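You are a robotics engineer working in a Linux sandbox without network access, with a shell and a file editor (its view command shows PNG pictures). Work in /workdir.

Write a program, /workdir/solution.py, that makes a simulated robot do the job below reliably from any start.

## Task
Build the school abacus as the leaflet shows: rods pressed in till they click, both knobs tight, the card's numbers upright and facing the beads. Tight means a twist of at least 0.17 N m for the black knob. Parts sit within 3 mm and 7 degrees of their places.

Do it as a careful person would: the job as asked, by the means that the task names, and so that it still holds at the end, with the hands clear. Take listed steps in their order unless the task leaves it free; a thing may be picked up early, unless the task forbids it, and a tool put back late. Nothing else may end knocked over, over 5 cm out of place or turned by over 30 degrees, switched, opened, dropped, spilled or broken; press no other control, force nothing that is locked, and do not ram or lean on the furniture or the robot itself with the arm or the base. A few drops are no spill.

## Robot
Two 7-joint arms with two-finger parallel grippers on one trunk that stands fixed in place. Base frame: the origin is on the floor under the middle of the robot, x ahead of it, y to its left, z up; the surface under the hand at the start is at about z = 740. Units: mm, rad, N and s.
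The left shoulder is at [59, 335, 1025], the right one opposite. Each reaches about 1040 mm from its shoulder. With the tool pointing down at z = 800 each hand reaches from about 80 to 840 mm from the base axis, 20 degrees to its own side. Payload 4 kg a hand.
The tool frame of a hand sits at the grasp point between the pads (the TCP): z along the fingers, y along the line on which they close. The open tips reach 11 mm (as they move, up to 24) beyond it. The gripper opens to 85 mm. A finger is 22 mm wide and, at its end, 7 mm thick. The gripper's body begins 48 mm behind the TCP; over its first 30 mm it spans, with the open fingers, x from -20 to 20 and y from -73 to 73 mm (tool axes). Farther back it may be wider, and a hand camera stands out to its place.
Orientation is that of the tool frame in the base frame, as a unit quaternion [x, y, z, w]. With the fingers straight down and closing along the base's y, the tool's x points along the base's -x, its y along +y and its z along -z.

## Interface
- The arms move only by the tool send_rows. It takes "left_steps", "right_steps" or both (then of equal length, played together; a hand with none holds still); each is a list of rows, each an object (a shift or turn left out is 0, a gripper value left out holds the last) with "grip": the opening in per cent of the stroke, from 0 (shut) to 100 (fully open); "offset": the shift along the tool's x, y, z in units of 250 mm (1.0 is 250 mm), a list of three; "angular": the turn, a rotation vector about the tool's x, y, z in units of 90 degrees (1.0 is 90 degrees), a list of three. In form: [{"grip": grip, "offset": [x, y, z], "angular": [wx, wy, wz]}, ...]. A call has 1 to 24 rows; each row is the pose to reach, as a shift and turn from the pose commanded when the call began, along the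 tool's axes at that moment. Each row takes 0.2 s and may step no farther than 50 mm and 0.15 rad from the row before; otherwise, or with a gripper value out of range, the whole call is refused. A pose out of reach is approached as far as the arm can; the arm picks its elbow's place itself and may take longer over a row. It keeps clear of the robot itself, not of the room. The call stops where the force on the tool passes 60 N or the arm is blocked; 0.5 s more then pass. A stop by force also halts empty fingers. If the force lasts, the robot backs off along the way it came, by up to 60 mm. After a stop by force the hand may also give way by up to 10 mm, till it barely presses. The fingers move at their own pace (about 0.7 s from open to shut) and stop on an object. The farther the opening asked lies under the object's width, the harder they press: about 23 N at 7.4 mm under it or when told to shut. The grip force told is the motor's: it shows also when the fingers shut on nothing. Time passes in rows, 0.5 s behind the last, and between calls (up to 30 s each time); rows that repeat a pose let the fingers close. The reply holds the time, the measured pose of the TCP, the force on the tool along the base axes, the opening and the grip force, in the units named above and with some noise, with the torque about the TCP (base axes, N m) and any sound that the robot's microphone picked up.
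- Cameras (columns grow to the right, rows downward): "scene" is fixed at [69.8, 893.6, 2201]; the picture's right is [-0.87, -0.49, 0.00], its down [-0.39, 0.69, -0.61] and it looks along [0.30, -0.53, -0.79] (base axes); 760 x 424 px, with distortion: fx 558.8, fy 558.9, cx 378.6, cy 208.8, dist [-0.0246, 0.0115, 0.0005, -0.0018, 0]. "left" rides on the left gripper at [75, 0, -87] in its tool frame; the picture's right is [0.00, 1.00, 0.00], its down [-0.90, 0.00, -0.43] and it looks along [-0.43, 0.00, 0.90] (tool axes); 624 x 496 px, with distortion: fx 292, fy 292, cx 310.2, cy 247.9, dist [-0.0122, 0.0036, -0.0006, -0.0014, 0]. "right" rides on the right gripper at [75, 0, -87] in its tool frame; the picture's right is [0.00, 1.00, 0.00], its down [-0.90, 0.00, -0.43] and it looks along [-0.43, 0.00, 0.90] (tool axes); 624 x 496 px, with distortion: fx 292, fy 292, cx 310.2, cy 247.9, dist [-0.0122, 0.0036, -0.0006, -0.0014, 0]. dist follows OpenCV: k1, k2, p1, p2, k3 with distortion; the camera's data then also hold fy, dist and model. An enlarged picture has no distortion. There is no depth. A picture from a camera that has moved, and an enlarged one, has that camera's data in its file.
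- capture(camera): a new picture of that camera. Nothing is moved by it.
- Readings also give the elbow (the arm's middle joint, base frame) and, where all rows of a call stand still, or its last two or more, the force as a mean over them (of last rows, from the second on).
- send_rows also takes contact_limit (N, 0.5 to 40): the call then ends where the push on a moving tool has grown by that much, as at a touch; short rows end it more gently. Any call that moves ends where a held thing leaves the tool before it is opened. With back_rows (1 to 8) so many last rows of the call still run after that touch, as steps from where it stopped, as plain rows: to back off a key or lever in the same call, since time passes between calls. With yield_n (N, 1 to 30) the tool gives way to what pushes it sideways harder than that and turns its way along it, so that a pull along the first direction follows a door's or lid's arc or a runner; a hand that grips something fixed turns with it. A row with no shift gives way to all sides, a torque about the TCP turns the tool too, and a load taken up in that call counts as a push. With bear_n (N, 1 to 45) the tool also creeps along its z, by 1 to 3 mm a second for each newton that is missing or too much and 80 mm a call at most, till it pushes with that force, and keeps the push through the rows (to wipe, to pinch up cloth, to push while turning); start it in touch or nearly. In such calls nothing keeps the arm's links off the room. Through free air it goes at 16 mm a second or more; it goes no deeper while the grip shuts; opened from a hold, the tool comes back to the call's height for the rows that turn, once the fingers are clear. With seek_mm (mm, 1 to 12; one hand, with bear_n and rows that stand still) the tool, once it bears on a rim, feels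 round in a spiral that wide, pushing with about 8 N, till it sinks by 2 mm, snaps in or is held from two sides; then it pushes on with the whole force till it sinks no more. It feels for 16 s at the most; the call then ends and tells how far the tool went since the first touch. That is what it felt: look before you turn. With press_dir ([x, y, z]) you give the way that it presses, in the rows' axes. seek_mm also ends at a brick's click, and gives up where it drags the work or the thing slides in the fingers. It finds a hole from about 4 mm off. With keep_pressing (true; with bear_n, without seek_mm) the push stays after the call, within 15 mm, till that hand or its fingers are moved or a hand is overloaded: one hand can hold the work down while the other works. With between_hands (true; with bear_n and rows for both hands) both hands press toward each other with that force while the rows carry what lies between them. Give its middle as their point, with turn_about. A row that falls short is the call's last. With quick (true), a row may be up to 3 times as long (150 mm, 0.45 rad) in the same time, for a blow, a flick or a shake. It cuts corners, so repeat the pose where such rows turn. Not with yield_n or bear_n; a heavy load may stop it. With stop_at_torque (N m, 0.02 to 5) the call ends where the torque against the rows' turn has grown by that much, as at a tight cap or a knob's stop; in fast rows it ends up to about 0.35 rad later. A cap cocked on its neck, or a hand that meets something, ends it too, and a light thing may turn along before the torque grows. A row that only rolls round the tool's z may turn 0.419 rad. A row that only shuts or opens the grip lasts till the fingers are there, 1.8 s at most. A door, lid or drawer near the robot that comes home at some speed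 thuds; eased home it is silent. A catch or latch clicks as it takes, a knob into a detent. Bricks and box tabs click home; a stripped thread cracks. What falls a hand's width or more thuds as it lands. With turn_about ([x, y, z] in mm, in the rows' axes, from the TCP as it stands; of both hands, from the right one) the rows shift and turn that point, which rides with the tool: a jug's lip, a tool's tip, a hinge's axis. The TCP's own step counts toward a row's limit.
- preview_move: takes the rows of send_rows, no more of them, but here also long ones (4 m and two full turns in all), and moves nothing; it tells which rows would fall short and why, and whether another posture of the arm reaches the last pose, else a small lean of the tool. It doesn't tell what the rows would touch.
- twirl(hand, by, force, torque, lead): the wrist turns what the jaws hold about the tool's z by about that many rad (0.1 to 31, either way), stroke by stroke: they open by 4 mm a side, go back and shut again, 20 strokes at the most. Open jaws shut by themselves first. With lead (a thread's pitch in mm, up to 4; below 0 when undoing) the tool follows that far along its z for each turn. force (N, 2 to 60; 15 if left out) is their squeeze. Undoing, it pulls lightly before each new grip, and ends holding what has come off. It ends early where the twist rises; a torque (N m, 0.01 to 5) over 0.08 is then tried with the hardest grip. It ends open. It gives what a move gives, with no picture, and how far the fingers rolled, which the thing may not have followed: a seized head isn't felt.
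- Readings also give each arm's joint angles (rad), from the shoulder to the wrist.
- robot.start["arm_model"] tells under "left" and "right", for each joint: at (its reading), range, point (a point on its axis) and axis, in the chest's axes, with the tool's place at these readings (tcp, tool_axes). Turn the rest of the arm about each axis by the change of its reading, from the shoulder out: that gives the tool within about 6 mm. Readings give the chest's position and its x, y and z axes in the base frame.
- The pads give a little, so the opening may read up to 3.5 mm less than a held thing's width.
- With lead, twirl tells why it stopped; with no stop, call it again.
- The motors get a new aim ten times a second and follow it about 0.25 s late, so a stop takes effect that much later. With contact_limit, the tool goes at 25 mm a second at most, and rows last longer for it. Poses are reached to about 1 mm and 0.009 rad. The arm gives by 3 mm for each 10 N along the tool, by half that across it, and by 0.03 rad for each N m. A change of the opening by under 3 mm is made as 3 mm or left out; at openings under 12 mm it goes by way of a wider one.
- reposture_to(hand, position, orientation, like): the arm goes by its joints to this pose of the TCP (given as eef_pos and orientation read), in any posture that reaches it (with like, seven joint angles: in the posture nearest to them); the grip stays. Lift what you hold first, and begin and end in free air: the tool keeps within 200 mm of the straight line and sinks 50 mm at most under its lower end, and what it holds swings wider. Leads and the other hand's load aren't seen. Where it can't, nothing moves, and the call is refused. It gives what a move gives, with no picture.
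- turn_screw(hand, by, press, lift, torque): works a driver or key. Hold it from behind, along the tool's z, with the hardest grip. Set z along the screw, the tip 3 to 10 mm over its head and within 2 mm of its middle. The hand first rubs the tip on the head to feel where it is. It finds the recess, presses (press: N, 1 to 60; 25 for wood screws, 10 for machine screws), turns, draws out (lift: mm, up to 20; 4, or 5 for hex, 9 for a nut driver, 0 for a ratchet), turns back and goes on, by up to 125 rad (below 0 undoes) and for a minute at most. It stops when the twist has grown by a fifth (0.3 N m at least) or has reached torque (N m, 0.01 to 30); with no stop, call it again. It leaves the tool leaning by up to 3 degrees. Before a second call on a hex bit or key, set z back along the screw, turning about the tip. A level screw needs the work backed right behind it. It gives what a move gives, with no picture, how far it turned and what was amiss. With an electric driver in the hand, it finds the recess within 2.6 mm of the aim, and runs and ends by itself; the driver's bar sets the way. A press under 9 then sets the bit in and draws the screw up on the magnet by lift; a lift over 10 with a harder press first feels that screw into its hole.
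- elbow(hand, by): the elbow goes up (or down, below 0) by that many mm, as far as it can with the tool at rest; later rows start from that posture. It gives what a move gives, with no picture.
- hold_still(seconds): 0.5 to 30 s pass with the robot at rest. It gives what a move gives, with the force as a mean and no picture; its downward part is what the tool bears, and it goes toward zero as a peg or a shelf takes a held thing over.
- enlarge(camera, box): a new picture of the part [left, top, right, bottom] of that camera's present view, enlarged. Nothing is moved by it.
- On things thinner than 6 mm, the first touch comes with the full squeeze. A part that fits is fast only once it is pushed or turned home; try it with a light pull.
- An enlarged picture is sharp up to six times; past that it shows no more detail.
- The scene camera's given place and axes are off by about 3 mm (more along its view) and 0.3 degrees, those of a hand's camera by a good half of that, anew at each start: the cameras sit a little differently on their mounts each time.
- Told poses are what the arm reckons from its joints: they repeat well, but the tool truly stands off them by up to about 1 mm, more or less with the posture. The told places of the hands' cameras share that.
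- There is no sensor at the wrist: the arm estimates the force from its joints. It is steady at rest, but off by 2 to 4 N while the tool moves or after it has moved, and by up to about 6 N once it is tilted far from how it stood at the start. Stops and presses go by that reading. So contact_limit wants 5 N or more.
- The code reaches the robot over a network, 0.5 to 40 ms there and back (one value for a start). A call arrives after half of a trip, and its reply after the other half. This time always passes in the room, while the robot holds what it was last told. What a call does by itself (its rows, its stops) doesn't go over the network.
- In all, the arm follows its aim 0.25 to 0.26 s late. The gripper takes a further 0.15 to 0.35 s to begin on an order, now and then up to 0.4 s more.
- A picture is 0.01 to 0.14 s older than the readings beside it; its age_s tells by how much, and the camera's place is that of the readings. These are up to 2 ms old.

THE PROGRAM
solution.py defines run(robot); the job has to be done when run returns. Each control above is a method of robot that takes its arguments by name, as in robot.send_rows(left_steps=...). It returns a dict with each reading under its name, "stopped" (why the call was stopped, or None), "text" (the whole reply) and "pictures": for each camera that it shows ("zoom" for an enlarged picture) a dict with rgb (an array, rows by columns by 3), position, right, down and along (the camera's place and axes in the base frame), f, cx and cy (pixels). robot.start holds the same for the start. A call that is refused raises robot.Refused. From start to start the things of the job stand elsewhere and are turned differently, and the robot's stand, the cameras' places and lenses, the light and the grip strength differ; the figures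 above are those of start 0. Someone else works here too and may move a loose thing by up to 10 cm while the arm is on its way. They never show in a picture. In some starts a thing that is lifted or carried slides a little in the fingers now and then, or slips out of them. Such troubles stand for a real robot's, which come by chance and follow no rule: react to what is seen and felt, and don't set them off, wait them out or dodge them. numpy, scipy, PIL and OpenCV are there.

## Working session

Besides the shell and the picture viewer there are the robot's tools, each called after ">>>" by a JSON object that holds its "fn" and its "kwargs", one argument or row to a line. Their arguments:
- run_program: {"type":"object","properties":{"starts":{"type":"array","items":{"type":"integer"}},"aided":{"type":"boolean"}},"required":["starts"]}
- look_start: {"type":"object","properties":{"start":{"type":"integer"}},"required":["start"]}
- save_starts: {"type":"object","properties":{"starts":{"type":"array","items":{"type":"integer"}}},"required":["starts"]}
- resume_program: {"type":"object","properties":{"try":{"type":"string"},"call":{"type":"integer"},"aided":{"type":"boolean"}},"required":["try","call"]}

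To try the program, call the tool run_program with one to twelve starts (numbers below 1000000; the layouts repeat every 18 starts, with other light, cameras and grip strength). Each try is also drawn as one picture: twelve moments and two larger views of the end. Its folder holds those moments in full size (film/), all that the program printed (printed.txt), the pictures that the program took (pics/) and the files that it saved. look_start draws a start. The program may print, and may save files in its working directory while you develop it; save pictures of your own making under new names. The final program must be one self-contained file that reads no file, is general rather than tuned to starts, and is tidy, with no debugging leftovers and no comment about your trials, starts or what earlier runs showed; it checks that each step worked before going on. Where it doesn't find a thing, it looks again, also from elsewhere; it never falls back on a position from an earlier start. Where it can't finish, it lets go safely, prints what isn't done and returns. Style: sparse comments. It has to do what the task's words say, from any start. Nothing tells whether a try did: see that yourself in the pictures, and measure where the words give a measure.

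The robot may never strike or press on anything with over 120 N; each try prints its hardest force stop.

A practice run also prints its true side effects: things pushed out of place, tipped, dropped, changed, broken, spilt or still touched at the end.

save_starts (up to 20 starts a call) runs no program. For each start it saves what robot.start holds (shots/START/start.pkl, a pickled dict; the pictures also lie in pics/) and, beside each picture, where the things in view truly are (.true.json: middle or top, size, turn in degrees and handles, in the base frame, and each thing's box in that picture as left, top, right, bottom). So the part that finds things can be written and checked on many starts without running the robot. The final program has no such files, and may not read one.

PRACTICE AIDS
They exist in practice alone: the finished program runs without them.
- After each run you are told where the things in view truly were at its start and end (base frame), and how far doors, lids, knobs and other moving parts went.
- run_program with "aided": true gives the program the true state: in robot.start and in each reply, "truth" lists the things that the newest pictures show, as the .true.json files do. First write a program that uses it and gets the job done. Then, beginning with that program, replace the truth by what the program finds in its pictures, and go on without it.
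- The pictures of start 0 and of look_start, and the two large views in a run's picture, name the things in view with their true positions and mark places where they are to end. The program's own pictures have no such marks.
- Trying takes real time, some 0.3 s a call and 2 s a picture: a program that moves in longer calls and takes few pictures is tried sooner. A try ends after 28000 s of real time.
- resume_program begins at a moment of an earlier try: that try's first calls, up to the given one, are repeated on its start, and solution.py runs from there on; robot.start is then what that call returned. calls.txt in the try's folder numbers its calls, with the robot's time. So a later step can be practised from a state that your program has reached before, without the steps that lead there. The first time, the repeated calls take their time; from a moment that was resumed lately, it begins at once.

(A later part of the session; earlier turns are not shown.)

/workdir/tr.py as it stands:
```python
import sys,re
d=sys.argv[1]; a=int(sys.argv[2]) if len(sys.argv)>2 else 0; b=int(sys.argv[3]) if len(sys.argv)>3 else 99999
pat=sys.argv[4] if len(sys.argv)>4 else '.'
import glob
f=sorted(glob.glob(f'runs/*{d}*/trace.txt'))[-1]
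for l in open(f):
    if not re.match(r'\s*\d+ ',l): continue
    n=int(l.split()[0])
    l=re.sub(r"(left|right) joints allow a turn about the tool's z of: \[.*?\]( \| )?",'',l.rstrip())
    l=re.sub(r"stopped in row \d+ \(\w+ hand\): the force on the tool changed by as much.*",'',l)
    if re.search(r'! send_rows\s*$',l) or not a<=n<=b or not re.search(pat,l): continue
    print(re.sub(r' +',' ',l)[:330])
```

>>> {"fn": "run_program", "kwargs": {
  "starts": [132,133,134,136,138,143],
  "aided": true
}}

```text
start 132: the program ran to its end; ended at 1024 s after 588 calls; force stops 0; side effects: bead green is still touched; picture: runs/048_start132/film.png
truly, at the start (base frame, mm): red bead middle [606.0, 497.0, 759.0], turned 81.0 degrees; red bead middle [771.0, 492.0, 747.0], turned -155.0 degrees; red bead middle [527.0, 558.0, 747.0], turned 63.0 degrees; yellow bead middle [448.0, 466.0, 747.0], turned 68.0 degrees; yellow bead middle [733.0, 117.0, 759.0], turned -175.0 degrees; green bead middle [768.0, 363.0, 747.0], turned -169.0 degrees; green bead middle [708.0, 481.0, 759.0], turned 11.0 degrees; green bead middle [737.0, 216.0, 759.0], turned -162.0 degrees; green bead middle [458.0, 367.0, 753.0], turned -77.0 degrees; blue bead middle [459.0, 326.0, 752.0], turned -40.0 degrees; blue bead middle [654.0, 374.0, 759.0], turned 96.0 degrees; top rail middle [510.0, 140.0, 765.0], turned -90.0 degrees; number card middle [693.0, -130.0, 814.0], turned -90.0 degrees; steel rod middle [517.0, -61.0, 798.0], turned -90.0 degrees; steel rod middle [517.0, -107.0, 798.0], turned -90.0 degrees; steel rod middle [517.0, -154.0, 798.0], turned -90.0 degrees
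truly, at the end (base frame, mm): red bead middle [601.0, 212.0, 781.0], turned 97.0 degrees; red bead middle [601.0, 213.0, 809.0], turned -88.0 degrees; red bead middle [601.0, 213.0, 795.0], turned 74.0 degrees; yellow bead middle [601.0, 165.0, 781.0], turned 23.0 degrees; yellow bead middle [601.0, 166.0, 795.0], turned 173.0 degrees; green bead middle [602.0, 116.0, 809.0], turned -159.0 degrees; green bead middle [602.0, 116.0, 781.0], turned 67.0 degrees; green bead middle [602.0, 116.0, 795.0], turned -159.0 degrees; green bead middle [573.0, 147.0, 807.0], turned -69.0 degrees; blue bead middle [459.0, 326.0, 752.0], turned -39.0 degrees; blue bead middle [654.0, 374.0, 759.0], turned 96.0 degrees; top rail middle [508.0, 140.0, 765.0], turned -88.0 degrees; number card middle [695.0, -130.0, 814.0], turned -90.0 degrees; steel rod middle [602.0, 213.0, 806.0], turned -75.0 degrees; steel rod middle [602.0, 165.0, 806.0], turned -75.0 degrees; steel rod middle [602.0, 117.0, 806.0], turned -75.0 degrees
bead: the part has slipped out of the fingers
drop 0 green [15. 47.  7.] t180 ok 57 s
recover: there is no room to take the part
recover: something is in the fingers' way
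recover: there is no room to take the part
drop 1 green [15. 94.  7.] t180 ok 148 s
drop 2 green [15. 46.  7.] t180 ok 56 s
drop 3 green [-14.  -2.   7.] t180 ok 61 s
drop 4 green None ok 38 s
drop 5 green [-15.  -1.   7.] t180 ok 52 s
real 1306 sim 1024.3 calls 588

start 133: the program ran to its end; ended at 996 s after 570 calls; force stops 0; side effects: bead blue is still touched; picture: runs/048_start133/film.png
truly, at the start (base frame, mm): red bead middle [590.0, 489.0, 747.0], turned -120.0 degrees; red bead middle [766.0, 309.0, 747.0], turned 118.0 degrees; red bead middle [452.0, 258.0, 747.0], turned 110.0 degrees; yellow bead middle [634.0, 331.0, 759.0], turned 12.0 degrees; yellow bead middle [664.0, 483.0, 753.0], turned 12.0 degrees; green bead middle [805.0, 395.0, 747.0], turned 142.0 degrees; green bead middle [662.0, 280.0, 759.0], turned -31.0 degrees; green bead middle [506.0, 395.0, 759.0], turned 113.0 degrees; green bead middle [450.0, 457.0, 747.0], turned -21.0 degrees; blue bead middle [731.0, 49.0, 759.0], turned 98.0 degrees; blue bead middle [687.0, 369.0, 759.0], turned 159.0 degrees; top rail middle [510.0, 90.0, 765.0], turned -90.0 degrees; number card middle [693.0, -180.0, 814.0], turned -90.0 degrees; steel rod middle [517.0, -111.0, 798.0], turned -90.0 degrees; steel rod middle [517.0, -157.0, 798.0], turned -90.0 degrees; steel rod middle [517.0, -204.0, 798.0], turned -90.0 degrees
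truly, at the end (base frame, mm): red bead middle [602.0, 162.0, 781.0], turned -108.0 degrees; red bead middle [601.0, 162.0, 809.0], turned 13.0 degrees; red bead middle [601.0, 161.0, 795.0], turned 68.0 degrees; yellow bead middle [601.0, 113.0, 781.0], turned 5.0 degrees; yellow bead middle [601.0, 113.0, 795.0], turned -79.0 degrees; green bead middle [602.0, 66.0, 823.0], turned 141.0 degrees; green bead middle [601.0, 66.0, 781.0], turned -38.0 degrees; green bead middle [602.0, 66.0, 795.0], turned 112.0 degrees; green bead middle [601.0, 65.0, 809.0], turned -52.0 degrees; blue bead middle [686.0, 249.0, 785.0], turned 96.0 degrees; blue bead middle [602.0, 17.0, 781.0], turned 144.0 degrees; top rail middle [510.0, 90.0, 765.0], turned -90.0 degrees; number card middle [695.0, -180.0, 814.0], turned -90.0 degrees; steel rod middle [601.0, 162.0, 806.0], turned -60.0 degrees; steel rod middle [602.0, 114.0, 806.0], turned -121.0 degrees; steel rod middle [602.0, 66.0, 806.0], turned -90.0 degrees
drop 0 blue None ok 32 s
drop 1 blue [15. 44. 13.] t90 ok 102 s
recover: the part is no longer where it was
drop 2 blue [14. 94. 12.] t41 ok 98 s
drop 3 blue [40. 43.  7.] t0 ok 38 s
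drop 4 blue None ok 77 s
drop 5 blue None ok 38 s
real 1230 sim 996.0 calls 570

start 134: the program ran to its end; ended at 963 s after 525 calls; force stops 0; side effects: none; picture: runs/048_start134/film.png
truly, at the start (base frame, mm): red bead middle [403.0, 22.0, 747.0], turned 143.0 degrees; red bead middle [726.0, 124.0, 747.0], turned 30.0 degrees; red bead middle [492.0, 338.0, 747.0], turned 62.0 degrees; yellow bead middle [518.0, 288.0, 759.0], turned -149.0 degrees; yellow bead middle [439.0, 208.0, 759.0], turned -14.0 degrees; green bead middle [738.0, 218.0, 747.0], turned -133.0 degrees; green bead middle [436.0, 357.0, 747.0], turned 53.0 degrees; green bead middle [648.0, 292.0, 759.0], turned -101.0 degrees; green bead middle [587.0, 355.0, 747.0], turned -111.0 degrees; blue bead middle [409.0, 290.0, 752.0], turned 107.0 degrees; blue bead middle [643.0, 134.0, 759.0], turned -57.0 degrees; top rail middle [460.0, -60.0, 765.0], turned -90.0 degrees; number card middle [643.0, -330.0, 814.0], turned -90.0 degrees; steel rod middle [467.0, -261.0, 798.0], turned -90.0 degrees; steel rod middle [467.0, -307.0, 798.0], turned -90.0 degrees; steel rod middle [467.0, -354.0, 798.0], turned -90.0 degrees
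truly, at the end (base frame, mm): red bead middle [552.0, 11.0, 781.0], turned -156.0 degrees; red bead middle [552.0, 11.0, 809.0], turned 63.0 degrees; red bead middle [552.0, 11.0, 795.0], turned 62.0 degrees; yellow bead middle [551.0, -36.0, 781.0], turned -140.0 degrees; yellow bead middle [551.0, -36.0, 795.0], turned -42.0 degrees; green bead middle [552.0, -84.0, 823.0], turned -72.0 degrees; green bead middle [552.0, -84.0, 781.0], turned 43.0 degrees; green bead middle [552.0, -84.0, 809.0], turned -105.0 degrees; green bead middle [552.0, -84.0, 795.0], turned -113.0 degrees; blue bead middle [537.0, 32.0, 781.0], turned 23.0 degrees; blue bead middle [551.0, -132.0, 781.0], turned -100.0 degrees; top rail middle [459.0, -60.0, 765.0], turned -90.0 degrees; number card middle [645.0, -330.0, 814.0], turned -90.0 degrees; steel rod middle [551.0, 11.0, 806.0], turned -90.0 degrees; steel rod middle [551.0, -37.0, 806.0], turned -103.0 degrees; steel rod middle [551.0, -85.0, 806.0], turned -99.0 degrees
bead: the grip missed
drop 0 blue None ok 36 s
drop 1 blue [-16. -45.   7.] t180 ok 73 s
recover: there is no room to take the part
recover: there is no room to take the part
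recover: there is no room to take the part
recover: there is no room to take the part
recover: there is no room to take the part
recover: there is no room to take the part
recover: there is no room to take the part
recover: there is no room to take the part
drop 2 blue [-14.  93.   7.] t180 FAILED at call 525
real 1201 sim 963.3 calls 525

start 136: the program ran to its end; ended at 1021 s after 553 calls; force stops 1, the hardest at 60 N; side effects: bead blue is still touched; picture: runs/048_start136/film.png
truly, at the start (base frame, mm): red bead middle [614.0, 495.0, 747.0], turned -177.0 degrees; red bead middle [732.0, 265.0, 747.0], turned 8.0 degrees; red bead middle [494.0, 377.0, 759.0], turned 148.0 degrees; yellow bead middle [513.0, 259.0, 759.0], turned -147.0 degrees; yellow bead middle [713.0, 71.0, 753.0], turned 85.0 degrees; green bead middle [722.0, 443.0, 747.0], turned 74.0 degrees; green bead middle [508.0, 468.0, 759.0], turned -25.0 degrees; green bead middle [408.0, 146.0, 752.0], turned 109.0 degrees; green bead middle [460.0, 498.0, 747.0], turned -171.0 degrees; blue bead middle [593.0, 449.0, 759.0], turned -79.0 degrees; blue bead middle [697.0, 155.0, 759.0], turned -63.0 degrees; top rail middle [460.0, 90.0, 765.0], turned -90.0 degrees; number card middle [643.0, -180.0, 814.0], turned -90.0 degrees; steel rod middle [466.0, -111.0, 798.0], turned -90.0 degrees; steel rod middle [466.0, -157.0, 798.0], turned -90.0 degrees; steel rod middle [466.0, -204.0, 798.0], turned -90.0 degrees
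truly, at the end (base frame, mm): red bead middle [552.0, 161.0, 795.0], turned -177.0 degrees; red bead middle [552.0, 162.0, 809.0], turned 70.0 degrees; red bead middle [552.0, 162.0, 781.0], turned 146.0 degrees; yellow bead middle [553.0, 114.0, 781.0], turned -146.0 degrees; yellow bead middle [552.0, 114.0, 795.0], turned -147.0 degrees; green bead middle [552.0, 65.0, 809.0], turned 107.0 degrees; green bead middle [553.0, 65.0, 823.0], turned -22.0 degrees; green bead middle [552.0, 65.0, 795.0], turned 113.0 degrees; green bead middle [552.0, 65.0, 781.0], turned -173.0 degrees; blue bead middle [552.0, 17.0, 781.0], turned -72.0 degrees; blue bead middle [576.0, 135.0, 806.0], turned -159.0 degrees; top rail middle [460.0, 90.0, 765.0], turned -90.0 degrees; number card middle [645.0, -180.0, 814.0], turned -90.0 degrees; steel rod middle [552.0, 161.0, 806.0], turned -90.0 degrees; steel rod middle [552.0, 113.0, 806.0], turned -89.0 degrees; steel rod middle [552.0, 65.0, 806.0], turned -90.0 degrees
drop 0 blue [15. 49.  7.] t0 ok 60 s
drop 1 blue [15.  1.  7.] t0 ok 59 s
drop 2 blue [-14.  48.   7.] t0 ok 59 s
drop 3 blue None ok 62 s
drop 4 blue [41. 51.  7.] t0 ok 37 s
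drop 5 blue [16. 49.  7.] t0 ok 60 s
real 1277 sim 1021.2 calls 553

start 138: the program ran to its end; ended at 1063 s after 604 calls; force stops 0; side effects: bead blue is still touched; picture: runs/048_start138/film.png
truly, at the start (base frame, mm): red bead middle [707.0, 263.0, 759.0], turned 39.0 degrees; red bead middle [720.0, 323.0, 759.0], turned -132.0 degrees; red bead middle [589.0, 348.0, 759.0], turned 121.0 degrees; yellow bead middle [520.0, 254.0, 759.0], turned 76.0 degrees; yellow bead middle [668.0, 357.0, 759.0], turned -46.0 degrees; green bead middle [772.0, 349.0, 747.0], turned 83.0 degrees; green bead middle [497.0, 498.0, 747.0], turned 124.0 degrees; green bead middle [599.0, 402.0, 759.0], turned 57.0 degrees; green bead middle [458.0, 275.0, 752.0], turned 4.0 degrees; blue bead middle [703.0, 160.0, 759.0], turned -109.0 degrees; blue bead middle [621.0, 504.0, 747.0], turned -46.0 degrees; top rail middle [510.0, 90.0, 765.0], turned -90.0 degrees; number card middle [693.0, -180.0, 814.0], turned -90.0 degrees; steel rod middle [516.0, -111.0, 798.0], turned -90.0 degrees; steel rod middle [516.0, -157.0, 798.0], turned -90.0 degrees; steel rod middle [516.0, -204.0, 798.0], turned -90.0 degrees
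truly, at the end (base frame, mm): red bead middle [603.0, 162.0, 781.0], turned 45.0 degrees; red bead middle [602.0, 163.0, 809.0], turned -127.0 degrees; red bead middle [603.0, 162.0, 795.0], turned 122.0 degrees; yellow bead middle [604.0, 114.0, 781.0], turned 82.0 degrees; yellow bead middle [603.0, 115.0, 795.0], turned -68.0 degrees; green bead middle [603.0, 66.0, 823.0], turned 80.0 degrees; green bead middle [604.0, 67.0, 795.0], turned 126.0 degrees; green bead middle [604.0, 66.0, 781.0], turned 63.0 degrees; green bead middle [603.0, 67.0, 809.0], turned -28.0 degrees; blue bead middle [576.0, 190.0, 806.0], turned 24.0 degrees; blue bead middle [602.0, 19.0, 781.0], turned -45.0 degrees; top rail middle [510.0, 90.0, 765.0], turned -90.0 degrees; number card middle [695.0, -180.0, 814.0], turned -90.0 degrees; steel rod middle [603.0, 163.0, 806.0], turned -60.0 degrees; steel rod middle [603.0, 115.0, 806.0], turned -135.0 degrees; steel rod middle [603.0, 67.0, 806.0], turned -90.0 degrees
drop 0 blue [-17.  -4.   7.] t0 ok 58 s
drop 1 blue [15. -2.  7.] t0 ok 111 s
drop 2 blue [ 15. -49.   7.] t0 ok 91 s
drop 3 blue [14. 96.  7.] t0 ok 60 s
drop 4 blue [-16.  48.   7.] t0 ok 52 s
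drop 5 blue [-15.  95.   7.] t0 ok 56 s
real 1365 sim 1062.8 calls 604

start 143: the program ran to its end; ended at 861 s after 492 calls; force stops 1, the hardest at 60 N; side effects: bead yellow is still touched; picture: runs/048_start143/film.png
truly, at the start (base frame, mm): red bead middle [548.0, 292.0, 759.0], turned 142.0 degrees; red bead middle [635.0, 391.0, 747.0], turned -158.0 degrees; red bead middle [549.0, 241.0, 759.0], turned -53.0 degrees; yellow bead middle [374.0, 251.0, 759.0], turned 159.0 degrees; yellow bead middle [673.0, 72.0, 747.0], turned -66.0 degrees; green bead middle [698.0, 237.0, 747.0], turned 134.0 degrees; green bead middle [351.0, 388.0, 747.0], turned 176.0 degrees; green bead middle [444.0, 264.0, 759.0], turned -18.0 degrees; green bead middle [441.0, 397.0, 747.0], turned -76.0 degrees; blue bead middle [552.0, 174.0, 759.0], turned 12.0 degrees; blue bead middle [568.0, 341.0, 759.0], turned 73.0 degrees; top rail middle [410.0, -10.0, 765.0], turned -90.0 degrees; number card middle [593.0, -280.0, 814.0], turned -90.0 degrees; steel rod middle [416.0, -211.0, 798.0], turned -90.0 degrees; steel rod middle [416.0, -257.0, 798.0], turned -90.0 degrees; steel rod middle [416.0, -304.0, 798.0], turned -90.0 degrees
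truly, at the end (base frame, mm): red bead middle [502.0, 61.0, 795.0], turned 155.0 degrees; red bead middle [502.0, 61.0, 809.0], turned -146.0 degrees; red bead middle [502.0, 61.0, 781.0], turned -34.0 degrees; yellow bead middle [502.0, 13.0, 781.0], turned 167.0 degrees; yellow bead middle [528.0, 87.0, 807.0], turned 32.0 degrees; green bead middle [698.0, 237.0, 747.0], turned 134.0 degrees; green bead middle [351.0, 388.0, 747.0], turned 176.0 degrees; green bead middle [444.0, 264.0, 759.0], turned -18.0 degrees; green bead middle [441.0, 397.0, 747.0], turned -76.0 degrees; blue bead middle [552.0, 174.0, 759.0], turned 12.0 degrees; blue bead middle [568.0, 341.0, 759.0], turned 73.0 degrees; top rail middle [410.0, -10.0, 765.0], turned -90.0 degrees; number card middle [595.0, -280.0, 814.0], turned -90.0 degrees; steel rod middle [502.0, 61.0, 806.0], turned -76.0 degrees; steel rod middle [502.0, 13.0, 806.0], turned -90.0 degrees; steel rod middle [502.0, -35.0, 806.0], turned -90.0 degrees
drop 0 yellow [14. 97.  7.] t180 ok 74 s
drop 1 yellow [-46.  53. -10.] t131 ok 59 s
drop 2 yellow None ok 30 s
recover: no yellow part is to be seen
drop 3 yellow [15. 94.  7.] t180 ok 122 s
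drop 4 yellow [-15.  94.   7.] t180 ok 58 s
drop 5 yellow [14. 97.  7.] t180 ok 82 s
real 1107 sim 861.1 calls 492
```

```bash
cd /workdir; md5sum solution.py final_v28.py; for s in 136 143; do echo "== $s"; n=$(grep -E "60 N|passed|overload|backed" runs/048_start$s/trace.txt | head -1 | awk '{print $1}'); echo call $n; python3 tr.py 048_start$s $((n-8)) $((n+6)) | grep -v "survey -\?[0-9]" | cut -c1-260; done
```

```text
fbb9e0321f2ce9bbab9eae0bd04d4e30  solution.py
c81aa7c10c08e5e48cd3fcb7ede786af  final_v28.py
== 136
call 419
 414 775 fit_thing pic412 -> blue(-14.2 47.8 7.0) t0/0 err=[ 0.3 -0.2 -0.1] t0
 414 775 plan_relay = None
 414 775 drag blue(-14.2 47.8 7.0) t0/0
 414 775 plan_drag = P[c4.1 G[l c0.0 (-25.7 51.1 38.0) y-15 l0 hold[10. 0. 24.] gap0] above (-44.2 58.8 38.0) y-15 l0 sink 0]
 417 789 lower = (-25.5 51.3 36.5) z810.4 (asked 806.9) F[-0.5 1.5 0.2] gap0.0
 419 792 ! send_rows stops so far: 1, the hardest at 60 N | stopped in row 9 (left hand): the force on the tool passed its limit at 60 N (the readings are from after the stop); the commanded pose is now the measured one
 420 793 ! send_rows stops so far: 1, the hardest at 60 N
 420 793 inspect l blue(-32.7 55.4 7.0)
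 421 795 ! send_rows stops so far: 1, the hardest at 60 N
 423 797 ! send_rows stops so far: 1, the hardest at 60 N
 424 797 fit_thing pic422 -> blue(-27.2 55.2 7.0) t0/0 err=[ 0.3 0.3 -0.1] t0
 425 801 ! send_rows stops so far: 1, the hardest at 60 N
== 143
call 209
 204 348 fit_thing pic202 -> yellow(13.8 97.3 7.0) t0/0 err=[-0. 0.3 0.3] t180
 204 348 plan_relay = None
 204 348 drag yellow(13.8 97.3 7.0) t0/0
 204 348 plan_drag = P[c2.6 G[l c0.0 (25.3 95.4 38.0) y-15 l0 hold[-10. 0. 24.] gap0] above (43.8 103.1 38.0) y-15 l0 sink 0]
 207 360 lower = (25.5 95.5 37.4) z811.7 (asked 807.3) F[ 0.4 -2. 2.6] gap0.0
 209 363 ! send_rows stops so far: 1, the hardest at 60 N | stopped in row 8 (left hand): the force on the tool passed its limit at 60 N (the readings are from after the stop); the commanded pose is now the measured one
 210 364 ! send_rows stops so far: 1, the hardest at 60 N
 210 364 inspect l yellow(32.3 104.9 7.0)
 211 368 ! send_rows stops so far: 1, the hardest at 60 N
 213 370 ! send_rows stops so far: 1, the hardest at 60 N
 214 370 fit_thing pic212 -> None
 215 371 ! send_rows stops so far: 1, the hardest at 60 N
```

```bash
cd /workdir; n=$(grep "DROP 2" runs/048_start134/trace.txt | awk '{print $1}'); python3 tr.py 048_start134 $n $((n+36)) | grep -v "survey -\?[0-9]" | cut -c1-200; echo; grep -h -A7 "plan_drag = P" runs/048_*/trace.txt | grep -E "plan_drag|fit_thing" | sed -E 's/ +/ /g; s/above//; s/gap0\]//; s/sink 0\]//; s/err=.*//' | paste - - | cut -c1-210 | head -40
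```

```text
 407 720 DROP 2 blue -1 97
 408 722 WRIST right [ 0.66 0.52 0.35 2.33 0.14 -0.09 -0.54] (-84.7 -148.7 39.0)
 409 722 count_beads pic409 -> 1
 409 722 attempt recover . blue .
 409 722 untangle r
 422 744 survey_table = blue(-16.1 92.5 7.3) knob(-66.0 -394.0 -20.0) knob(-38.0 -286.0 -20.0)
 422 744 inspect l blue(-16.1 92.5 7.3)
 427 753 fit_thing pic425 -> blue(-15.1 92.2 7.0) t0/0 err=[-1.1 -0.8 0.3] t180
 427 753 plan_relay = None
 427 753 plan_relay = None
 427 753 drag blue(-15.1 92.2 7.0) t0/0
 427 753 plan_drag = None
 427 753 put_back
 436 773 survey_table = blue(-16.1 92.4 7.3) knob(-66.0 -398.0 -20.0) knob(-40.0 -284.0 -20.0)
 436 773 inspect l blue(-16.1 92.4 7.3)
 441 782 fit_thing pic439 -> blue(-15.2 92.0 7.0) t0/0 err=[-1.1 -1. 0.3] t180
 441 782 plan_relay = None
 441 782 drag blue(-15.2 92.0 7.0) t0/0
 441 782 plan_drag = None
 441 782 plan_relay = None
 441 782 put_back

 276 473 plan_drag = P[c0.4 G[l c0.0 (-145.9 227.6 17.3) y-90 l0 hold[ 0. 0. 24.]   (-160.1 241.8 17.3) y-90 l0 	 286 488 fit_thing pic284 -> green(-155.8 236.8 -27.0) t0/0 
 316 540 plan_drag = P[c4.1 G[l c0.0 (25.6 46.3 38.0) y-0 l0 hold[-10. 0. 24.]   (45.6 46.3 38.0) y-0 l0 	 326 560 fit_thing pic324 -> green(26.1 46.9 7.0) t0/0 
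 405 700 plan_drag = P[c3.3 G[l c0.0 (24.4 93.0 38.0) y-15 l0 hold[-10. 0. 24.]   (32.1 111.4 38.0) y-15 l0 	 415 722 fit_thing pic413 -> green(22.1 112.1 7.0) t0/0 
 447 774 plan_drag = P[c4.1 G[l c0.0 (25.6 46.6 38.0) y-0 l0 hold[-10. 0. 24.]   (45.6 46.6 38.0) y-0 l0 	 457 794 fit_thing pic455 -> green(25.5 45.5 7.0) t0/0 
 571 996 plan_drag = P[c4.1 G[l c0.0 (-26.8 0.2 38.0) y-0 l0 hold[10. 0. 24.]   (-45.3 7.8 38.0) y-0 l0 	 581 1015 fit_thing pic579 -> green(-28.5 6.2 7.0) t0/0 
 341 598 plan_drag = P[c3.9 G[l c0.0 (26.6 44.2 50.9) y0 l0 hold[-10. 0. 24.]   (46.6 44.2 50.9) y0 l0 	 350 615 fit_thing pic348 -> blue(21.9 44.4 13.0) t87/85 
 379 658 plan_drag = P[c3.4 G[l c0.0 (-27.1 -47.5 38.0) y15 l0 hold[10. 0. 24.]   (-47.1 -47.5 38.0) y15 l0 	 391 693 fit_thing pic389 -> blue(-28.3 -46.2 7.0) t0/0 
 328 614 plan_drag = P[c3.3 G[l c0.0 (27.4 48.7 38.0) y-0 l0 hold[-10. 0. 24.]   (45.9 41.0 38.0) y-0 l0 	 338 637 fit_thing pic336 -> blue(25.5 45.8 7.0) t0/0 
 370 690 plan_drag = P[c4.1 G[l c0.0 (26.9 2.8 38.0) y15 l0 hold[-10. 0. 24.]   (46.9 2.8 38.0) y15 l0 	 380 712 fit_thing pic378 -> blue(26.2 -1.1 7.0) t0/0 
 414 775 plan_drag = P[c4.1 G[l c0.0 (-25.7 51.1 38.0) y-15 l0 hold[10. 0. 24.]   (-44.2 58.8 38.0) y-15 l0 	 424 797 fit_thing pic422 -> blue(-27.2 55.2 7.0) t0/0 
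 536 989 plan_drag = P[c3.3 G[l c0.0 (27.4 49.6 38.0) y-0 l0 hold[-10. 0. 24.]   (45.9 41.9 38.0) y-0 l0 	 315 559 plan_drag = P[c3.3 G[l c0.0 (-28.2 -2.9 38.0) y-15 l0 hold[10. 0. 24.]   (-48.2 -2.9 38.0) y-15
 325 579 fit_thing pic323 -> blue(-27.8 -4.7 7.0) t0/0 	 397 699 plan_drag = P[c3.3 G[l c0.0 (26.9 1.4 38.0) y15 l0 hold[-10. 0. 24.]   (45.3 9.1 38.0) y15 l0 
 407 720 fit_thing pic405 -> blue(25.5 1.3 7.0) t0/0 	 459 804 plan_drag = P[c3.0 G[l c0.0 (26.8 -51.4 38.0) y-15 l0 hold[-10. 0. 24.]   (45.3 -43.7 38.0) y-15 l0 
 469 826 fit_thing pic467 -> blue(26.8 -43.8 7.0) t0/0 	 501 880 plan_drag = P[c4.1 G[l c0.0 (25.5 93.1 38.0) y-15 l0 hold[-10. 0. 24.]   (39.6 107.3 38.0) y-15 l0 
 511 903 fit_thing pic509 -> blue(23.5 103.0 7.0) t0/0 	 545 964 plan_drag = P[c4.1 G[l c0.0 (-25.6 50.3 38.0) y-15 l0 hold[10. 0. 24.]   (-44.1 58.0 38.0) y-15 l0 
 555 982 fit_thing pic553 -> blue(-27.7 53.2 7.0) t0/0 	 587 1033 plan_drag = P[c2.6 G[l c0.0 (-26.1 93.1 38.0) y15 l0 hold[10. 0. 24.]   (-44.6 100.8 38.0) y15 l0 
 597 1054 fit_thing pic595 -> blue(-27.0 101.4 7.0) t0/0 	 204 348 plan_drag = P[c2.6 G[l c0.0 (25.3 95.4 38.0) y-15 l0 hold[-10. 0. 24.]   (43.8 103.1 38.0) y-15 l0 
 214 370 fit_thing pic212 -> None 	 377 632 plan_drag = P[c2.6 G[l c0.0 (25.1 93.3 38.0) y-15 l0 hold[-10. 0. 24.]   (43.6 101.0 38.0) y-15 l0 
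 421 718 plan_drag = P[c3.3 G[l c0.0 (-25.0 93.4 38.0) y15 l0 hold[10. 0. 24.]   (-32.6 111.9 38.0) y15 l0 	 465 805 plan_drag = P[c2.6 G[l c0.0 (25.8 94.9 38.0) y-15 l0 hold[-10. 0. 24.]   (44.3 102.5 38.0) y-
 475 829 plan_drag = P[c1.8 G[l c0.0 (32.9 95.1 38.0) y-15 l0 hold[-10. 0. 24.]   (52.9 95.1 38.0) y-15 l0 	
```

```bash
cd /workdir && md5sum solution.py final_v28.py && cp final_v28.py solution.py && wc -l src/*.py && ls
```

```text
fbb9e0321f2ce9bbab9eae0bd04d4e30  solution.py
c81aa7c10c08e5e48cd3fcb7ede786af  final_v28.py
  243 src/a_motion.py
  194 src/b_vision.py
  112 src/b_vision2.py
  131 src/b_vision3.py
   68 src/b_vision4.py
   65 src/c_room.py
  294 src/d_bench.py
  228 src/e_plan.py
  512 src/f_job.py
 1847 total
dev.py
dev2.py
devlib.py
ed.py
exp.py
exp_base.py
exp_card.py
exp_drop.py
exp_edge.py
exp_hook.py
exp_notch.py
exp_short.py
exp_slip.py
exp_tw.py
exp_tw2.py
exp_tw3.py
fake.py
final_v26.py
final_v27.py
final_v28.py
geo.py
mk_fits.py
mont.py
old
pics
runs
sheet.py
shots
solution.py
src
start0
t_cal.py
t_card.py
t_cnt.py
t_cnt2.py
t_corner.py
t_drag.py
t_drop.py
t_edge.py
t_far.py
t_far2.py
t_fit.py
t_fits.py
t_hold.py
t_knob.py
t_loose.py
t_low.py
t_marg.py
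t_ov.py
t_rail.py
t_railmv.py
t_rod.py
t_rp.py
t_spot.py
t_sv.py
t_via.py
t_wedge.py
t_why.py
tl.py
tmp
tr.py
trace.py
```

```bash
cd /workdir && cat src/e_plan.py
```

```text
# hold: where the part lies in the tool's frame; gap: the opening with which the fingers come.
Grasp = namedtuple("Grasp", "cost arm pose hold gap width")
# above: the pose at which the part meets the rim of its seat; sink: how far the hand goes down from there.
Plan = namedtuple("Plan", "cost grasp above sink")
LEANS = [angle * DEG for angle in (0, 10, -10, 20, -20, 30, 40, -28, -35, 50)]
ROD_LEANS = np.arange(-35, 66, 5) * DEG
# The tilts (degrees) at which a part rests, from how far off it falls there, and what work is then left.
RESTS = {KNOB: ((0, 28, 0), (90, 18, 7), (180, 28, 14)), BEAD: ((0, 54, 0), (90, 8, 7), (180, 54, 0))}
# How far a long part may slide down in the fingers before it leaves them.
SLIDE = 40.0
DRAG = 20.0
# Room kept beside the fingers. Edges are known only to a few millimetres, so the last resort is to feel the way.
ROOMY, BY_FEEL = (5, 3, 1), (-1, -3)


def cheapest(options):
    return min((option for option in options if option and option.cost < math.inf),
               key=lambda option: option.cost, default=None)


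def feasible(options):
    plan = cheapest(options)
    if plan is None:
        raise Trouble("neither arm reaches the place")
    return plan


class Planner(Bench):
    """Chooses the arm and the hand's poses."""

    def all_yaws(self):
        return self.kit.yaw + np.arange(-225, 226, 15) * DEG

    def grasp(self, arm, thing, relief, lean, yaws, centred=False, margins=ROOMY):
        """The best way to take a bead or knob at this lean, by its rim or by its faces."""
        best = Grasp(math.inf, arm, None, None, None, None)
        for yaw in yaws:
            skew = abs(thing.axis @ heading(yaw + 90 * DEG))
            if 0.45 < skew < 0.95:
                continue
            width = round(2 * extent(thing.kind, skew))
            tip = tip_reach(width)
            effort = arm.effort(holding(thing.p, yaw, lean, vec(0, 0, tip - 6.5)), 80) + 4 * min(skew, 1 - skew)
            for across, margin in product([0] if centred else [0, -3, 3, -6, 6], margins):
                cost, gap = effort + abs(across) / 4 + (5 - margin) ** 2 / 6, width + 5 + max(margin, 1)
                if cost < best.cost:
                    pose = holding(thing.p, yaw, lean, vec(across, 0, tip - 6.5))
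                    pose = shifted(pose, max(0, 0.7 - relief.room(pose, hand_points(width, gap), margin)) * UP)
                    hold = (thing.p - pose.p) @ tool_axes(yaw, lean)
                    cost += (hold[2] - tip + 6.5) / 1.5
                    if cost < best.cost and tip - hold[2] > (2.4 if margin > 0 else 0.3) and abs(hold[0]) < 7.5:
                        best = Grasp(cost, arm, pose, hold, gap, width)
        return best

    def plan_bead(self, thing):
        """From where a bead lies flat straight on to its rod."""
        relief, ahead = self.relief(thing.p, thing), self.relief()
        tip = self.kit.at(0, COLUMNS[thing.kind], ROD_W + 7)
        drop = ROD_W + 7 - 14 * self.stacks[thing.kind] - 8.5
        plans = []
        for arm, lean in product(self.arms, LEANS[:7]):
            if plans and cheapest(plans).cost < abs(lean) / (20 * DEG):
                continue
            grasp = self.grasp(arm, thing, relief, lean, self.all_yaws())
            for yaw in self.all_yaws() if grasp.pose else ():
                above = holding(tip, yaw, lean, grasp.hold)
                cost = grasp.cost + arm.effort(above, 20) + abs(lean) / (20 * DEG) + abs(yaw - grasp.pose.yaw) / 8
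                if cost < math.inf:
                    sink = min(drop, ahead.room(above, hand_points(28, 36), 3) - 3)
                    if sink > 30:
                        plans.append(Plan(cost + (drop - sink) / 20 + 0.5 * (arm in self.parked), grasp, above, sink))
        return cheapest(plans)

    def plan_knob(self, thing, v):
        """From where a knob stands upright straight on to the post at v."""
        relief, plans = self.relief(thing.p, thing), []
        for arm in self.arms:
            grasp = self.grasp(arm, thing, relief, 0.0, self.all_yaws(), centred=True)
            if grasp.pose:
                top = self.kit.at(0, v, STUD_W + 9)
                above = holding(top, arm.bearing(top) + arm.sign * 20 * DEG, 0.0, grasp.hold)
                plans.append(Plan(grasp.cost + 2 * arm.effort(above, 13), grasp, above, 3.5))
        return cheapest(plans)

    def plan_relay(self, thing, onward, margins):
        """To a free place on the tray, turned so that it lies flat there, or at least nearer to that."""
        relief, options = self.relief(thing.p, thing), []
        near = (vec(0, 12, -12, 24, -24, 36, -36)[:, None] * DEG + math.tau * vec(-1, 0, 1)).ravel()
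        ways = [self.all_yaws()] if abs(thing.axis[2]) > LEVEL else [
            wrap(math.atan2(thing.axis[1], thing.axis[0]) + quarter * 90 * DEG) + near for quarter in range(4)]
        for arm, lean, yaws in product(self.arms, LEANS, ways):
            grasp = self.grasp(arm, thing, relief, lean, yaws, margins=margins)
            for down, (rest, basin, work) in product(LEANS if grasp.pose else (), RESTS[shape_of(thing.kind)]):
                axis = tool_axes(0, down) @ (thing.axis @ tool_axes(grasp.pose.yaw, lean))
                topple = (math.acos(np.clip(axis[2], -1, 1)) / DEG - rest) / basin
                if abs(topple) < 1:
                    cost = grasp.cost + 4 * topple ** 2 + work + (abs(lean) + abs(down)) / (50 * DEG)
                    options.append((cost, grasp, down, axis, rest if work else 0))
        plans = []
        for cost, *option in sorted(options, key=lambda option: option[0])[:40]:
            if not plans or cost < cheapest(plans).cost - 1:
                plan = self.free_place(thing, *option, onward)
                plans += [plan._replace(cost=plan.cost + cost)] if plan else []
        return cheapest(plans)

    def free_place(self, thing, grasp, lean, axis, rest, onward):
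        """Where to let go of a held thing at this lean, at which it has that axis while the hand faces along x."""
        arm, relief = grasp.arm, self.relief(None, thing)
        spots = self.kit.at([(u, v, TRAY_W) for u in range(-100, 101, 10) for v in range(-350, 351, 10)])
        spots = spots[relief.height(spots, 32) < spots[:, 2] + 1]
        _, first = np.unique(np.round(self.kit.local(spots) / 40), axis=0, return_index=True)
        skin = hand_points(grasp.width, 42)
        options = []
        for spot, yaw in product(spots[first], self.all_yaws()[::2]):
            pose = holding(spot + (extent(thing.kind, axis[2]) + 1) * UP, yaw, lean, grasp.hold)
            cost = arm.effort(pose, 80) + np.linalg.norm(spot - self.kit.origin) / 300 + abs(yaw - grasp.pose.yaw) / 8
            options.append((cost, spot, pose))
        barred = set()
        for cost, spot, pose in sorted(options, key=lambda option: option[0]):
            lack = max(0, 0.7 - relief.room(pose, skin, 8)) if cost < math.inf and tuple(spot) not in barred else 99
            if lack < 5:
                facing = wrap(pose.yaw + math.atan2(axis[1], axis[0]))
                after = Thing(thing.kind, spot + extent(thing.kind, math.cos(rest * DEG)) * UP,
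                              heading(facing) if rest == 90 else UP)
                yaws = facing + vec(-math.pi, math.pi)
                if rest != 90 and not onward(after):
                    barred.add(tuple(spot))
                elif rest != 90 or any(self.grasp(hand, after, relief, 30 * DEG, yaws).cost < 4 for hand in self.arms):
                    return Plan(cost + lack / 3, grasp, shifted(pose, (lack + 20) * UP), 20)
        return None

    def plan_drag(self, thing):
        """To slide a part toward the open with the shut fingers on its top; above is where they end."""
        relief, plans = self.relief(thing.p, thing), []
        top = thing.p + extent(thing.kind, thing.axis[2]) * UP - 12 * thing.axis[2] * thing.axis * (1, 1, 0)
        for way in circle(16) @ self.kit.axes.T:
            path = thing.p + np.outer(np.linspace(6, DRAG, 7), way)
            if relief.height(path, 10).max() > thing.p[2] - 2:
                continue
            around = relief.height(path[-1] + np.concatenate([22 * circle(16), 36 * circle(16)]))
            crowding = np.clip(around - thing.p[2] + 6, 0, 25).mean()
            spot = top + 2 * way
            for arm, yaw, lean in product(self.arms, self.all_yaws(), LEANS[:6]):
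                # A leaning hand touches with its lowest edge.
                for across in [-math.copysign(11, lean)] if lean else (0, 6, -6, 10, -10):
                    hold = vec(across, 0, tip_reach(0))
                    pose = holding(spot, yaw, lean, hold)
                    cost = crowding + arm.effort(pose, 60) + abs(lean) / (20 * DEG) + abs(across) / 10
                    plans.append(Plan(cost, Grasp(0, arm, pose, hold, 0, 0), shifted(pose, DRAG * way), 0))
        plans = sorted((plan for plan in plans if plan.cost < math.inf), key=lambda plan: plan.cost)
        return next((plan for margin in (3, 1, -1) for plan in plans if plan.grasp.arm.effort(plan.above, 60) < math.inf
                     and all(relief.room(pose, hand_points(0), margin) > 3
                             for pose in between(plan.grasp.pose, plan.above, 8, 1))), None)

    def rod_grasps(self, rod, turn, offsets):
        """Ways to take a lying rod, each with the lean that then tilts it up by turn on the camera's side."""
        relief, options = self.relief(rod.p), []
        for arm, way, turns, after, offset in product(self.arms, (rod.axis, -rod.axis), (-1, 0, 1), ROD_LEANS, offsets):
            yaw, slant = math.atan2(way[1], way[0]) + turns * math.tau, after - turn
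            pose = holding(rod.p + offset * way, yaw, slant + math.asin(way[2]), vec(0, 0, tip_reach(0) - 8))
            effort = arm.effort(pose, 80) if -36 * DEG < pose.lean < 66 * DEG else math.inf
            for gap, margin in ((18, 3), (13, 1)) if effort < math.inf else ():
                lack = max(0, -relief.room(pose, hand_points(6, gap), margin))
                bite = 8 * math.cos(slant) + 11 * abs(math.sin(slant)) - lack * math.hypot(*way[:2])
                if bite > 2.4:
                    hold = (rod.p - pose.p - lack * UP) @ tool_axes(yaw, pose.lean)
                    # The tips come down on the floor, so as to reach under the rod's middle.
                    options.append((Grasp(effort + 3 - margin + 6 / bite, arm,
                                          shifted(pose, max(0, lack - 1.2) * UP), hold, gap, 6), after))
        return options

    def plan_rod(self, rod, colour):
        """From where a rod lies flat straight into its hole: the hand leans over by a right angle on the way."""
        relief, middle, plans = self.relief(), self.kit.at(0, COLUMNS[colour], ROD_HALF), []
        for up in (1, -1) if rod.axis[2] == 0 else ():
            for (grasp, lean), yaw in product(self.rod_grasps(rod, up * 90 * DEG, up * vec(14, 26)), self.all_yaws()):
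                above = holding(middle, yaw, lean, grasp.hold)
                cost = grasp.cost + grasp.arm.effort(above, 60) + abs(yaw - grasp.pose.yaw) / 8
                plans.append(Plan(cost, grasp, above, 13))
        return next((plan for plan in sorted(plans, key=lambda plan: plan.cost)
                     if plan.cost < 7 and relief.room(plan.above, hand_points(17), 6) > 19), None)

    def plan_rod_relay(self, rod, colour):
        """To a free place on the tray from which a rod can be stood up."""
        options = self.rod_grasps(rod, 0, (0, 12, -12, 24, -24, 33, -33, 42, -42))
        if not options:
            return None
        grasp, lean = min(options, key=lambda option: option[0].cost + 4 * abs(option[1]) + abs(option[0].hold[0]) / 15)
        relief, plans = self.relief(), []
        for u, v, yaw in product(range(-105, 126, 15), range(-330, 331, 30), self.all_yaws()[::2]):
            after = Thing("rod", self.kit.at(u, v, TRAY_W + 3), heading(yaw))
            line = after.p + np.outer(np.linspace(-45, 45, 7), after.axis)
            if relief.height(line, 16).max() < after.p[2] < relief.height(line).min() + 4:
                above = holding(after.p + 20 * UP, yaw, lean, grasp.hold)
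                plans.append((Plan(grasp.arm.effort(above, 60) + math.hypot(u, v) / 300, grasp, above, 20), after))
        return next((plan for plan, after in sorted(plans, key=lambda option: option[0].cost) if plan.cost < 7
                     and relief.room(plan.above, hand_points(6, 26), 6) > 12 and self.plan_rod(after, colour)), None)

    def plan_carry(self, source, rim, sink, depth, gap, width, via=None):
        """For a part that is gripped across the kit's u at source, and set in from rim.

        A rod goes by way of the point via and, being round, may be turned.
        """
        def effort(arm, pose, lift):
            return min(arm.effort(pose, lift + SLIDE), arm.effort(pose, lift) + 3)

        relief, hold, plans = self.relief(), vec(0, 0, depth), []
        for arm, side, lean in product(self.arms, (90 * DEG, -90 * DEG), LEANS[:7]):
            pose = holding(source.origin, source.yaw + side, lean, hold)
            cramped = relief.room(pose, hand_points(gap), 3) < 0
            grasp = Grasp(effort(arm, pose, 30) + abs(lean) / (15 * DEG) + 8 * cramped, arm, pose, hold, gap, width)
            for yaw in [rim.yaw + side] if via is None else self.all_yaws():
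                above = holding(rim.origin, yaw, lean, hold)
                cost = grasp.cost + effort(arm, above, 15) + abs(yaw - pose.yaw) / 8
                cost += 0 if via is None else min(arm.effort(above._replace(p=via), SLIDE + 30), 3)
                if cost < math.inf and relief.room(above, hand_points(width + 11), 2) > sink + 2:
                    plans.append(Plan(cost, grasp, above, sink))
        return feasible(plans)

    def plan_touch(self, p):
        """To come down on a point with the shut fingers."""
        hold = vec(0, 3.5, tip_reach(0))
        poses = [(arm, holding(p, arm.bearing(p) - arm.sign * 30 * DEG, lean, hold))
                 for arm in self.arms for lean in (0, 10 * DEG)]
        return feasible(Plan(arm.effort(pose, 20) + 10 * pose.lean + 0.5 * (arm in self.parked),
                             Grasp(0, arm, pose, hold, 0, 0), pose, 0) for arm, pose in poses)
```

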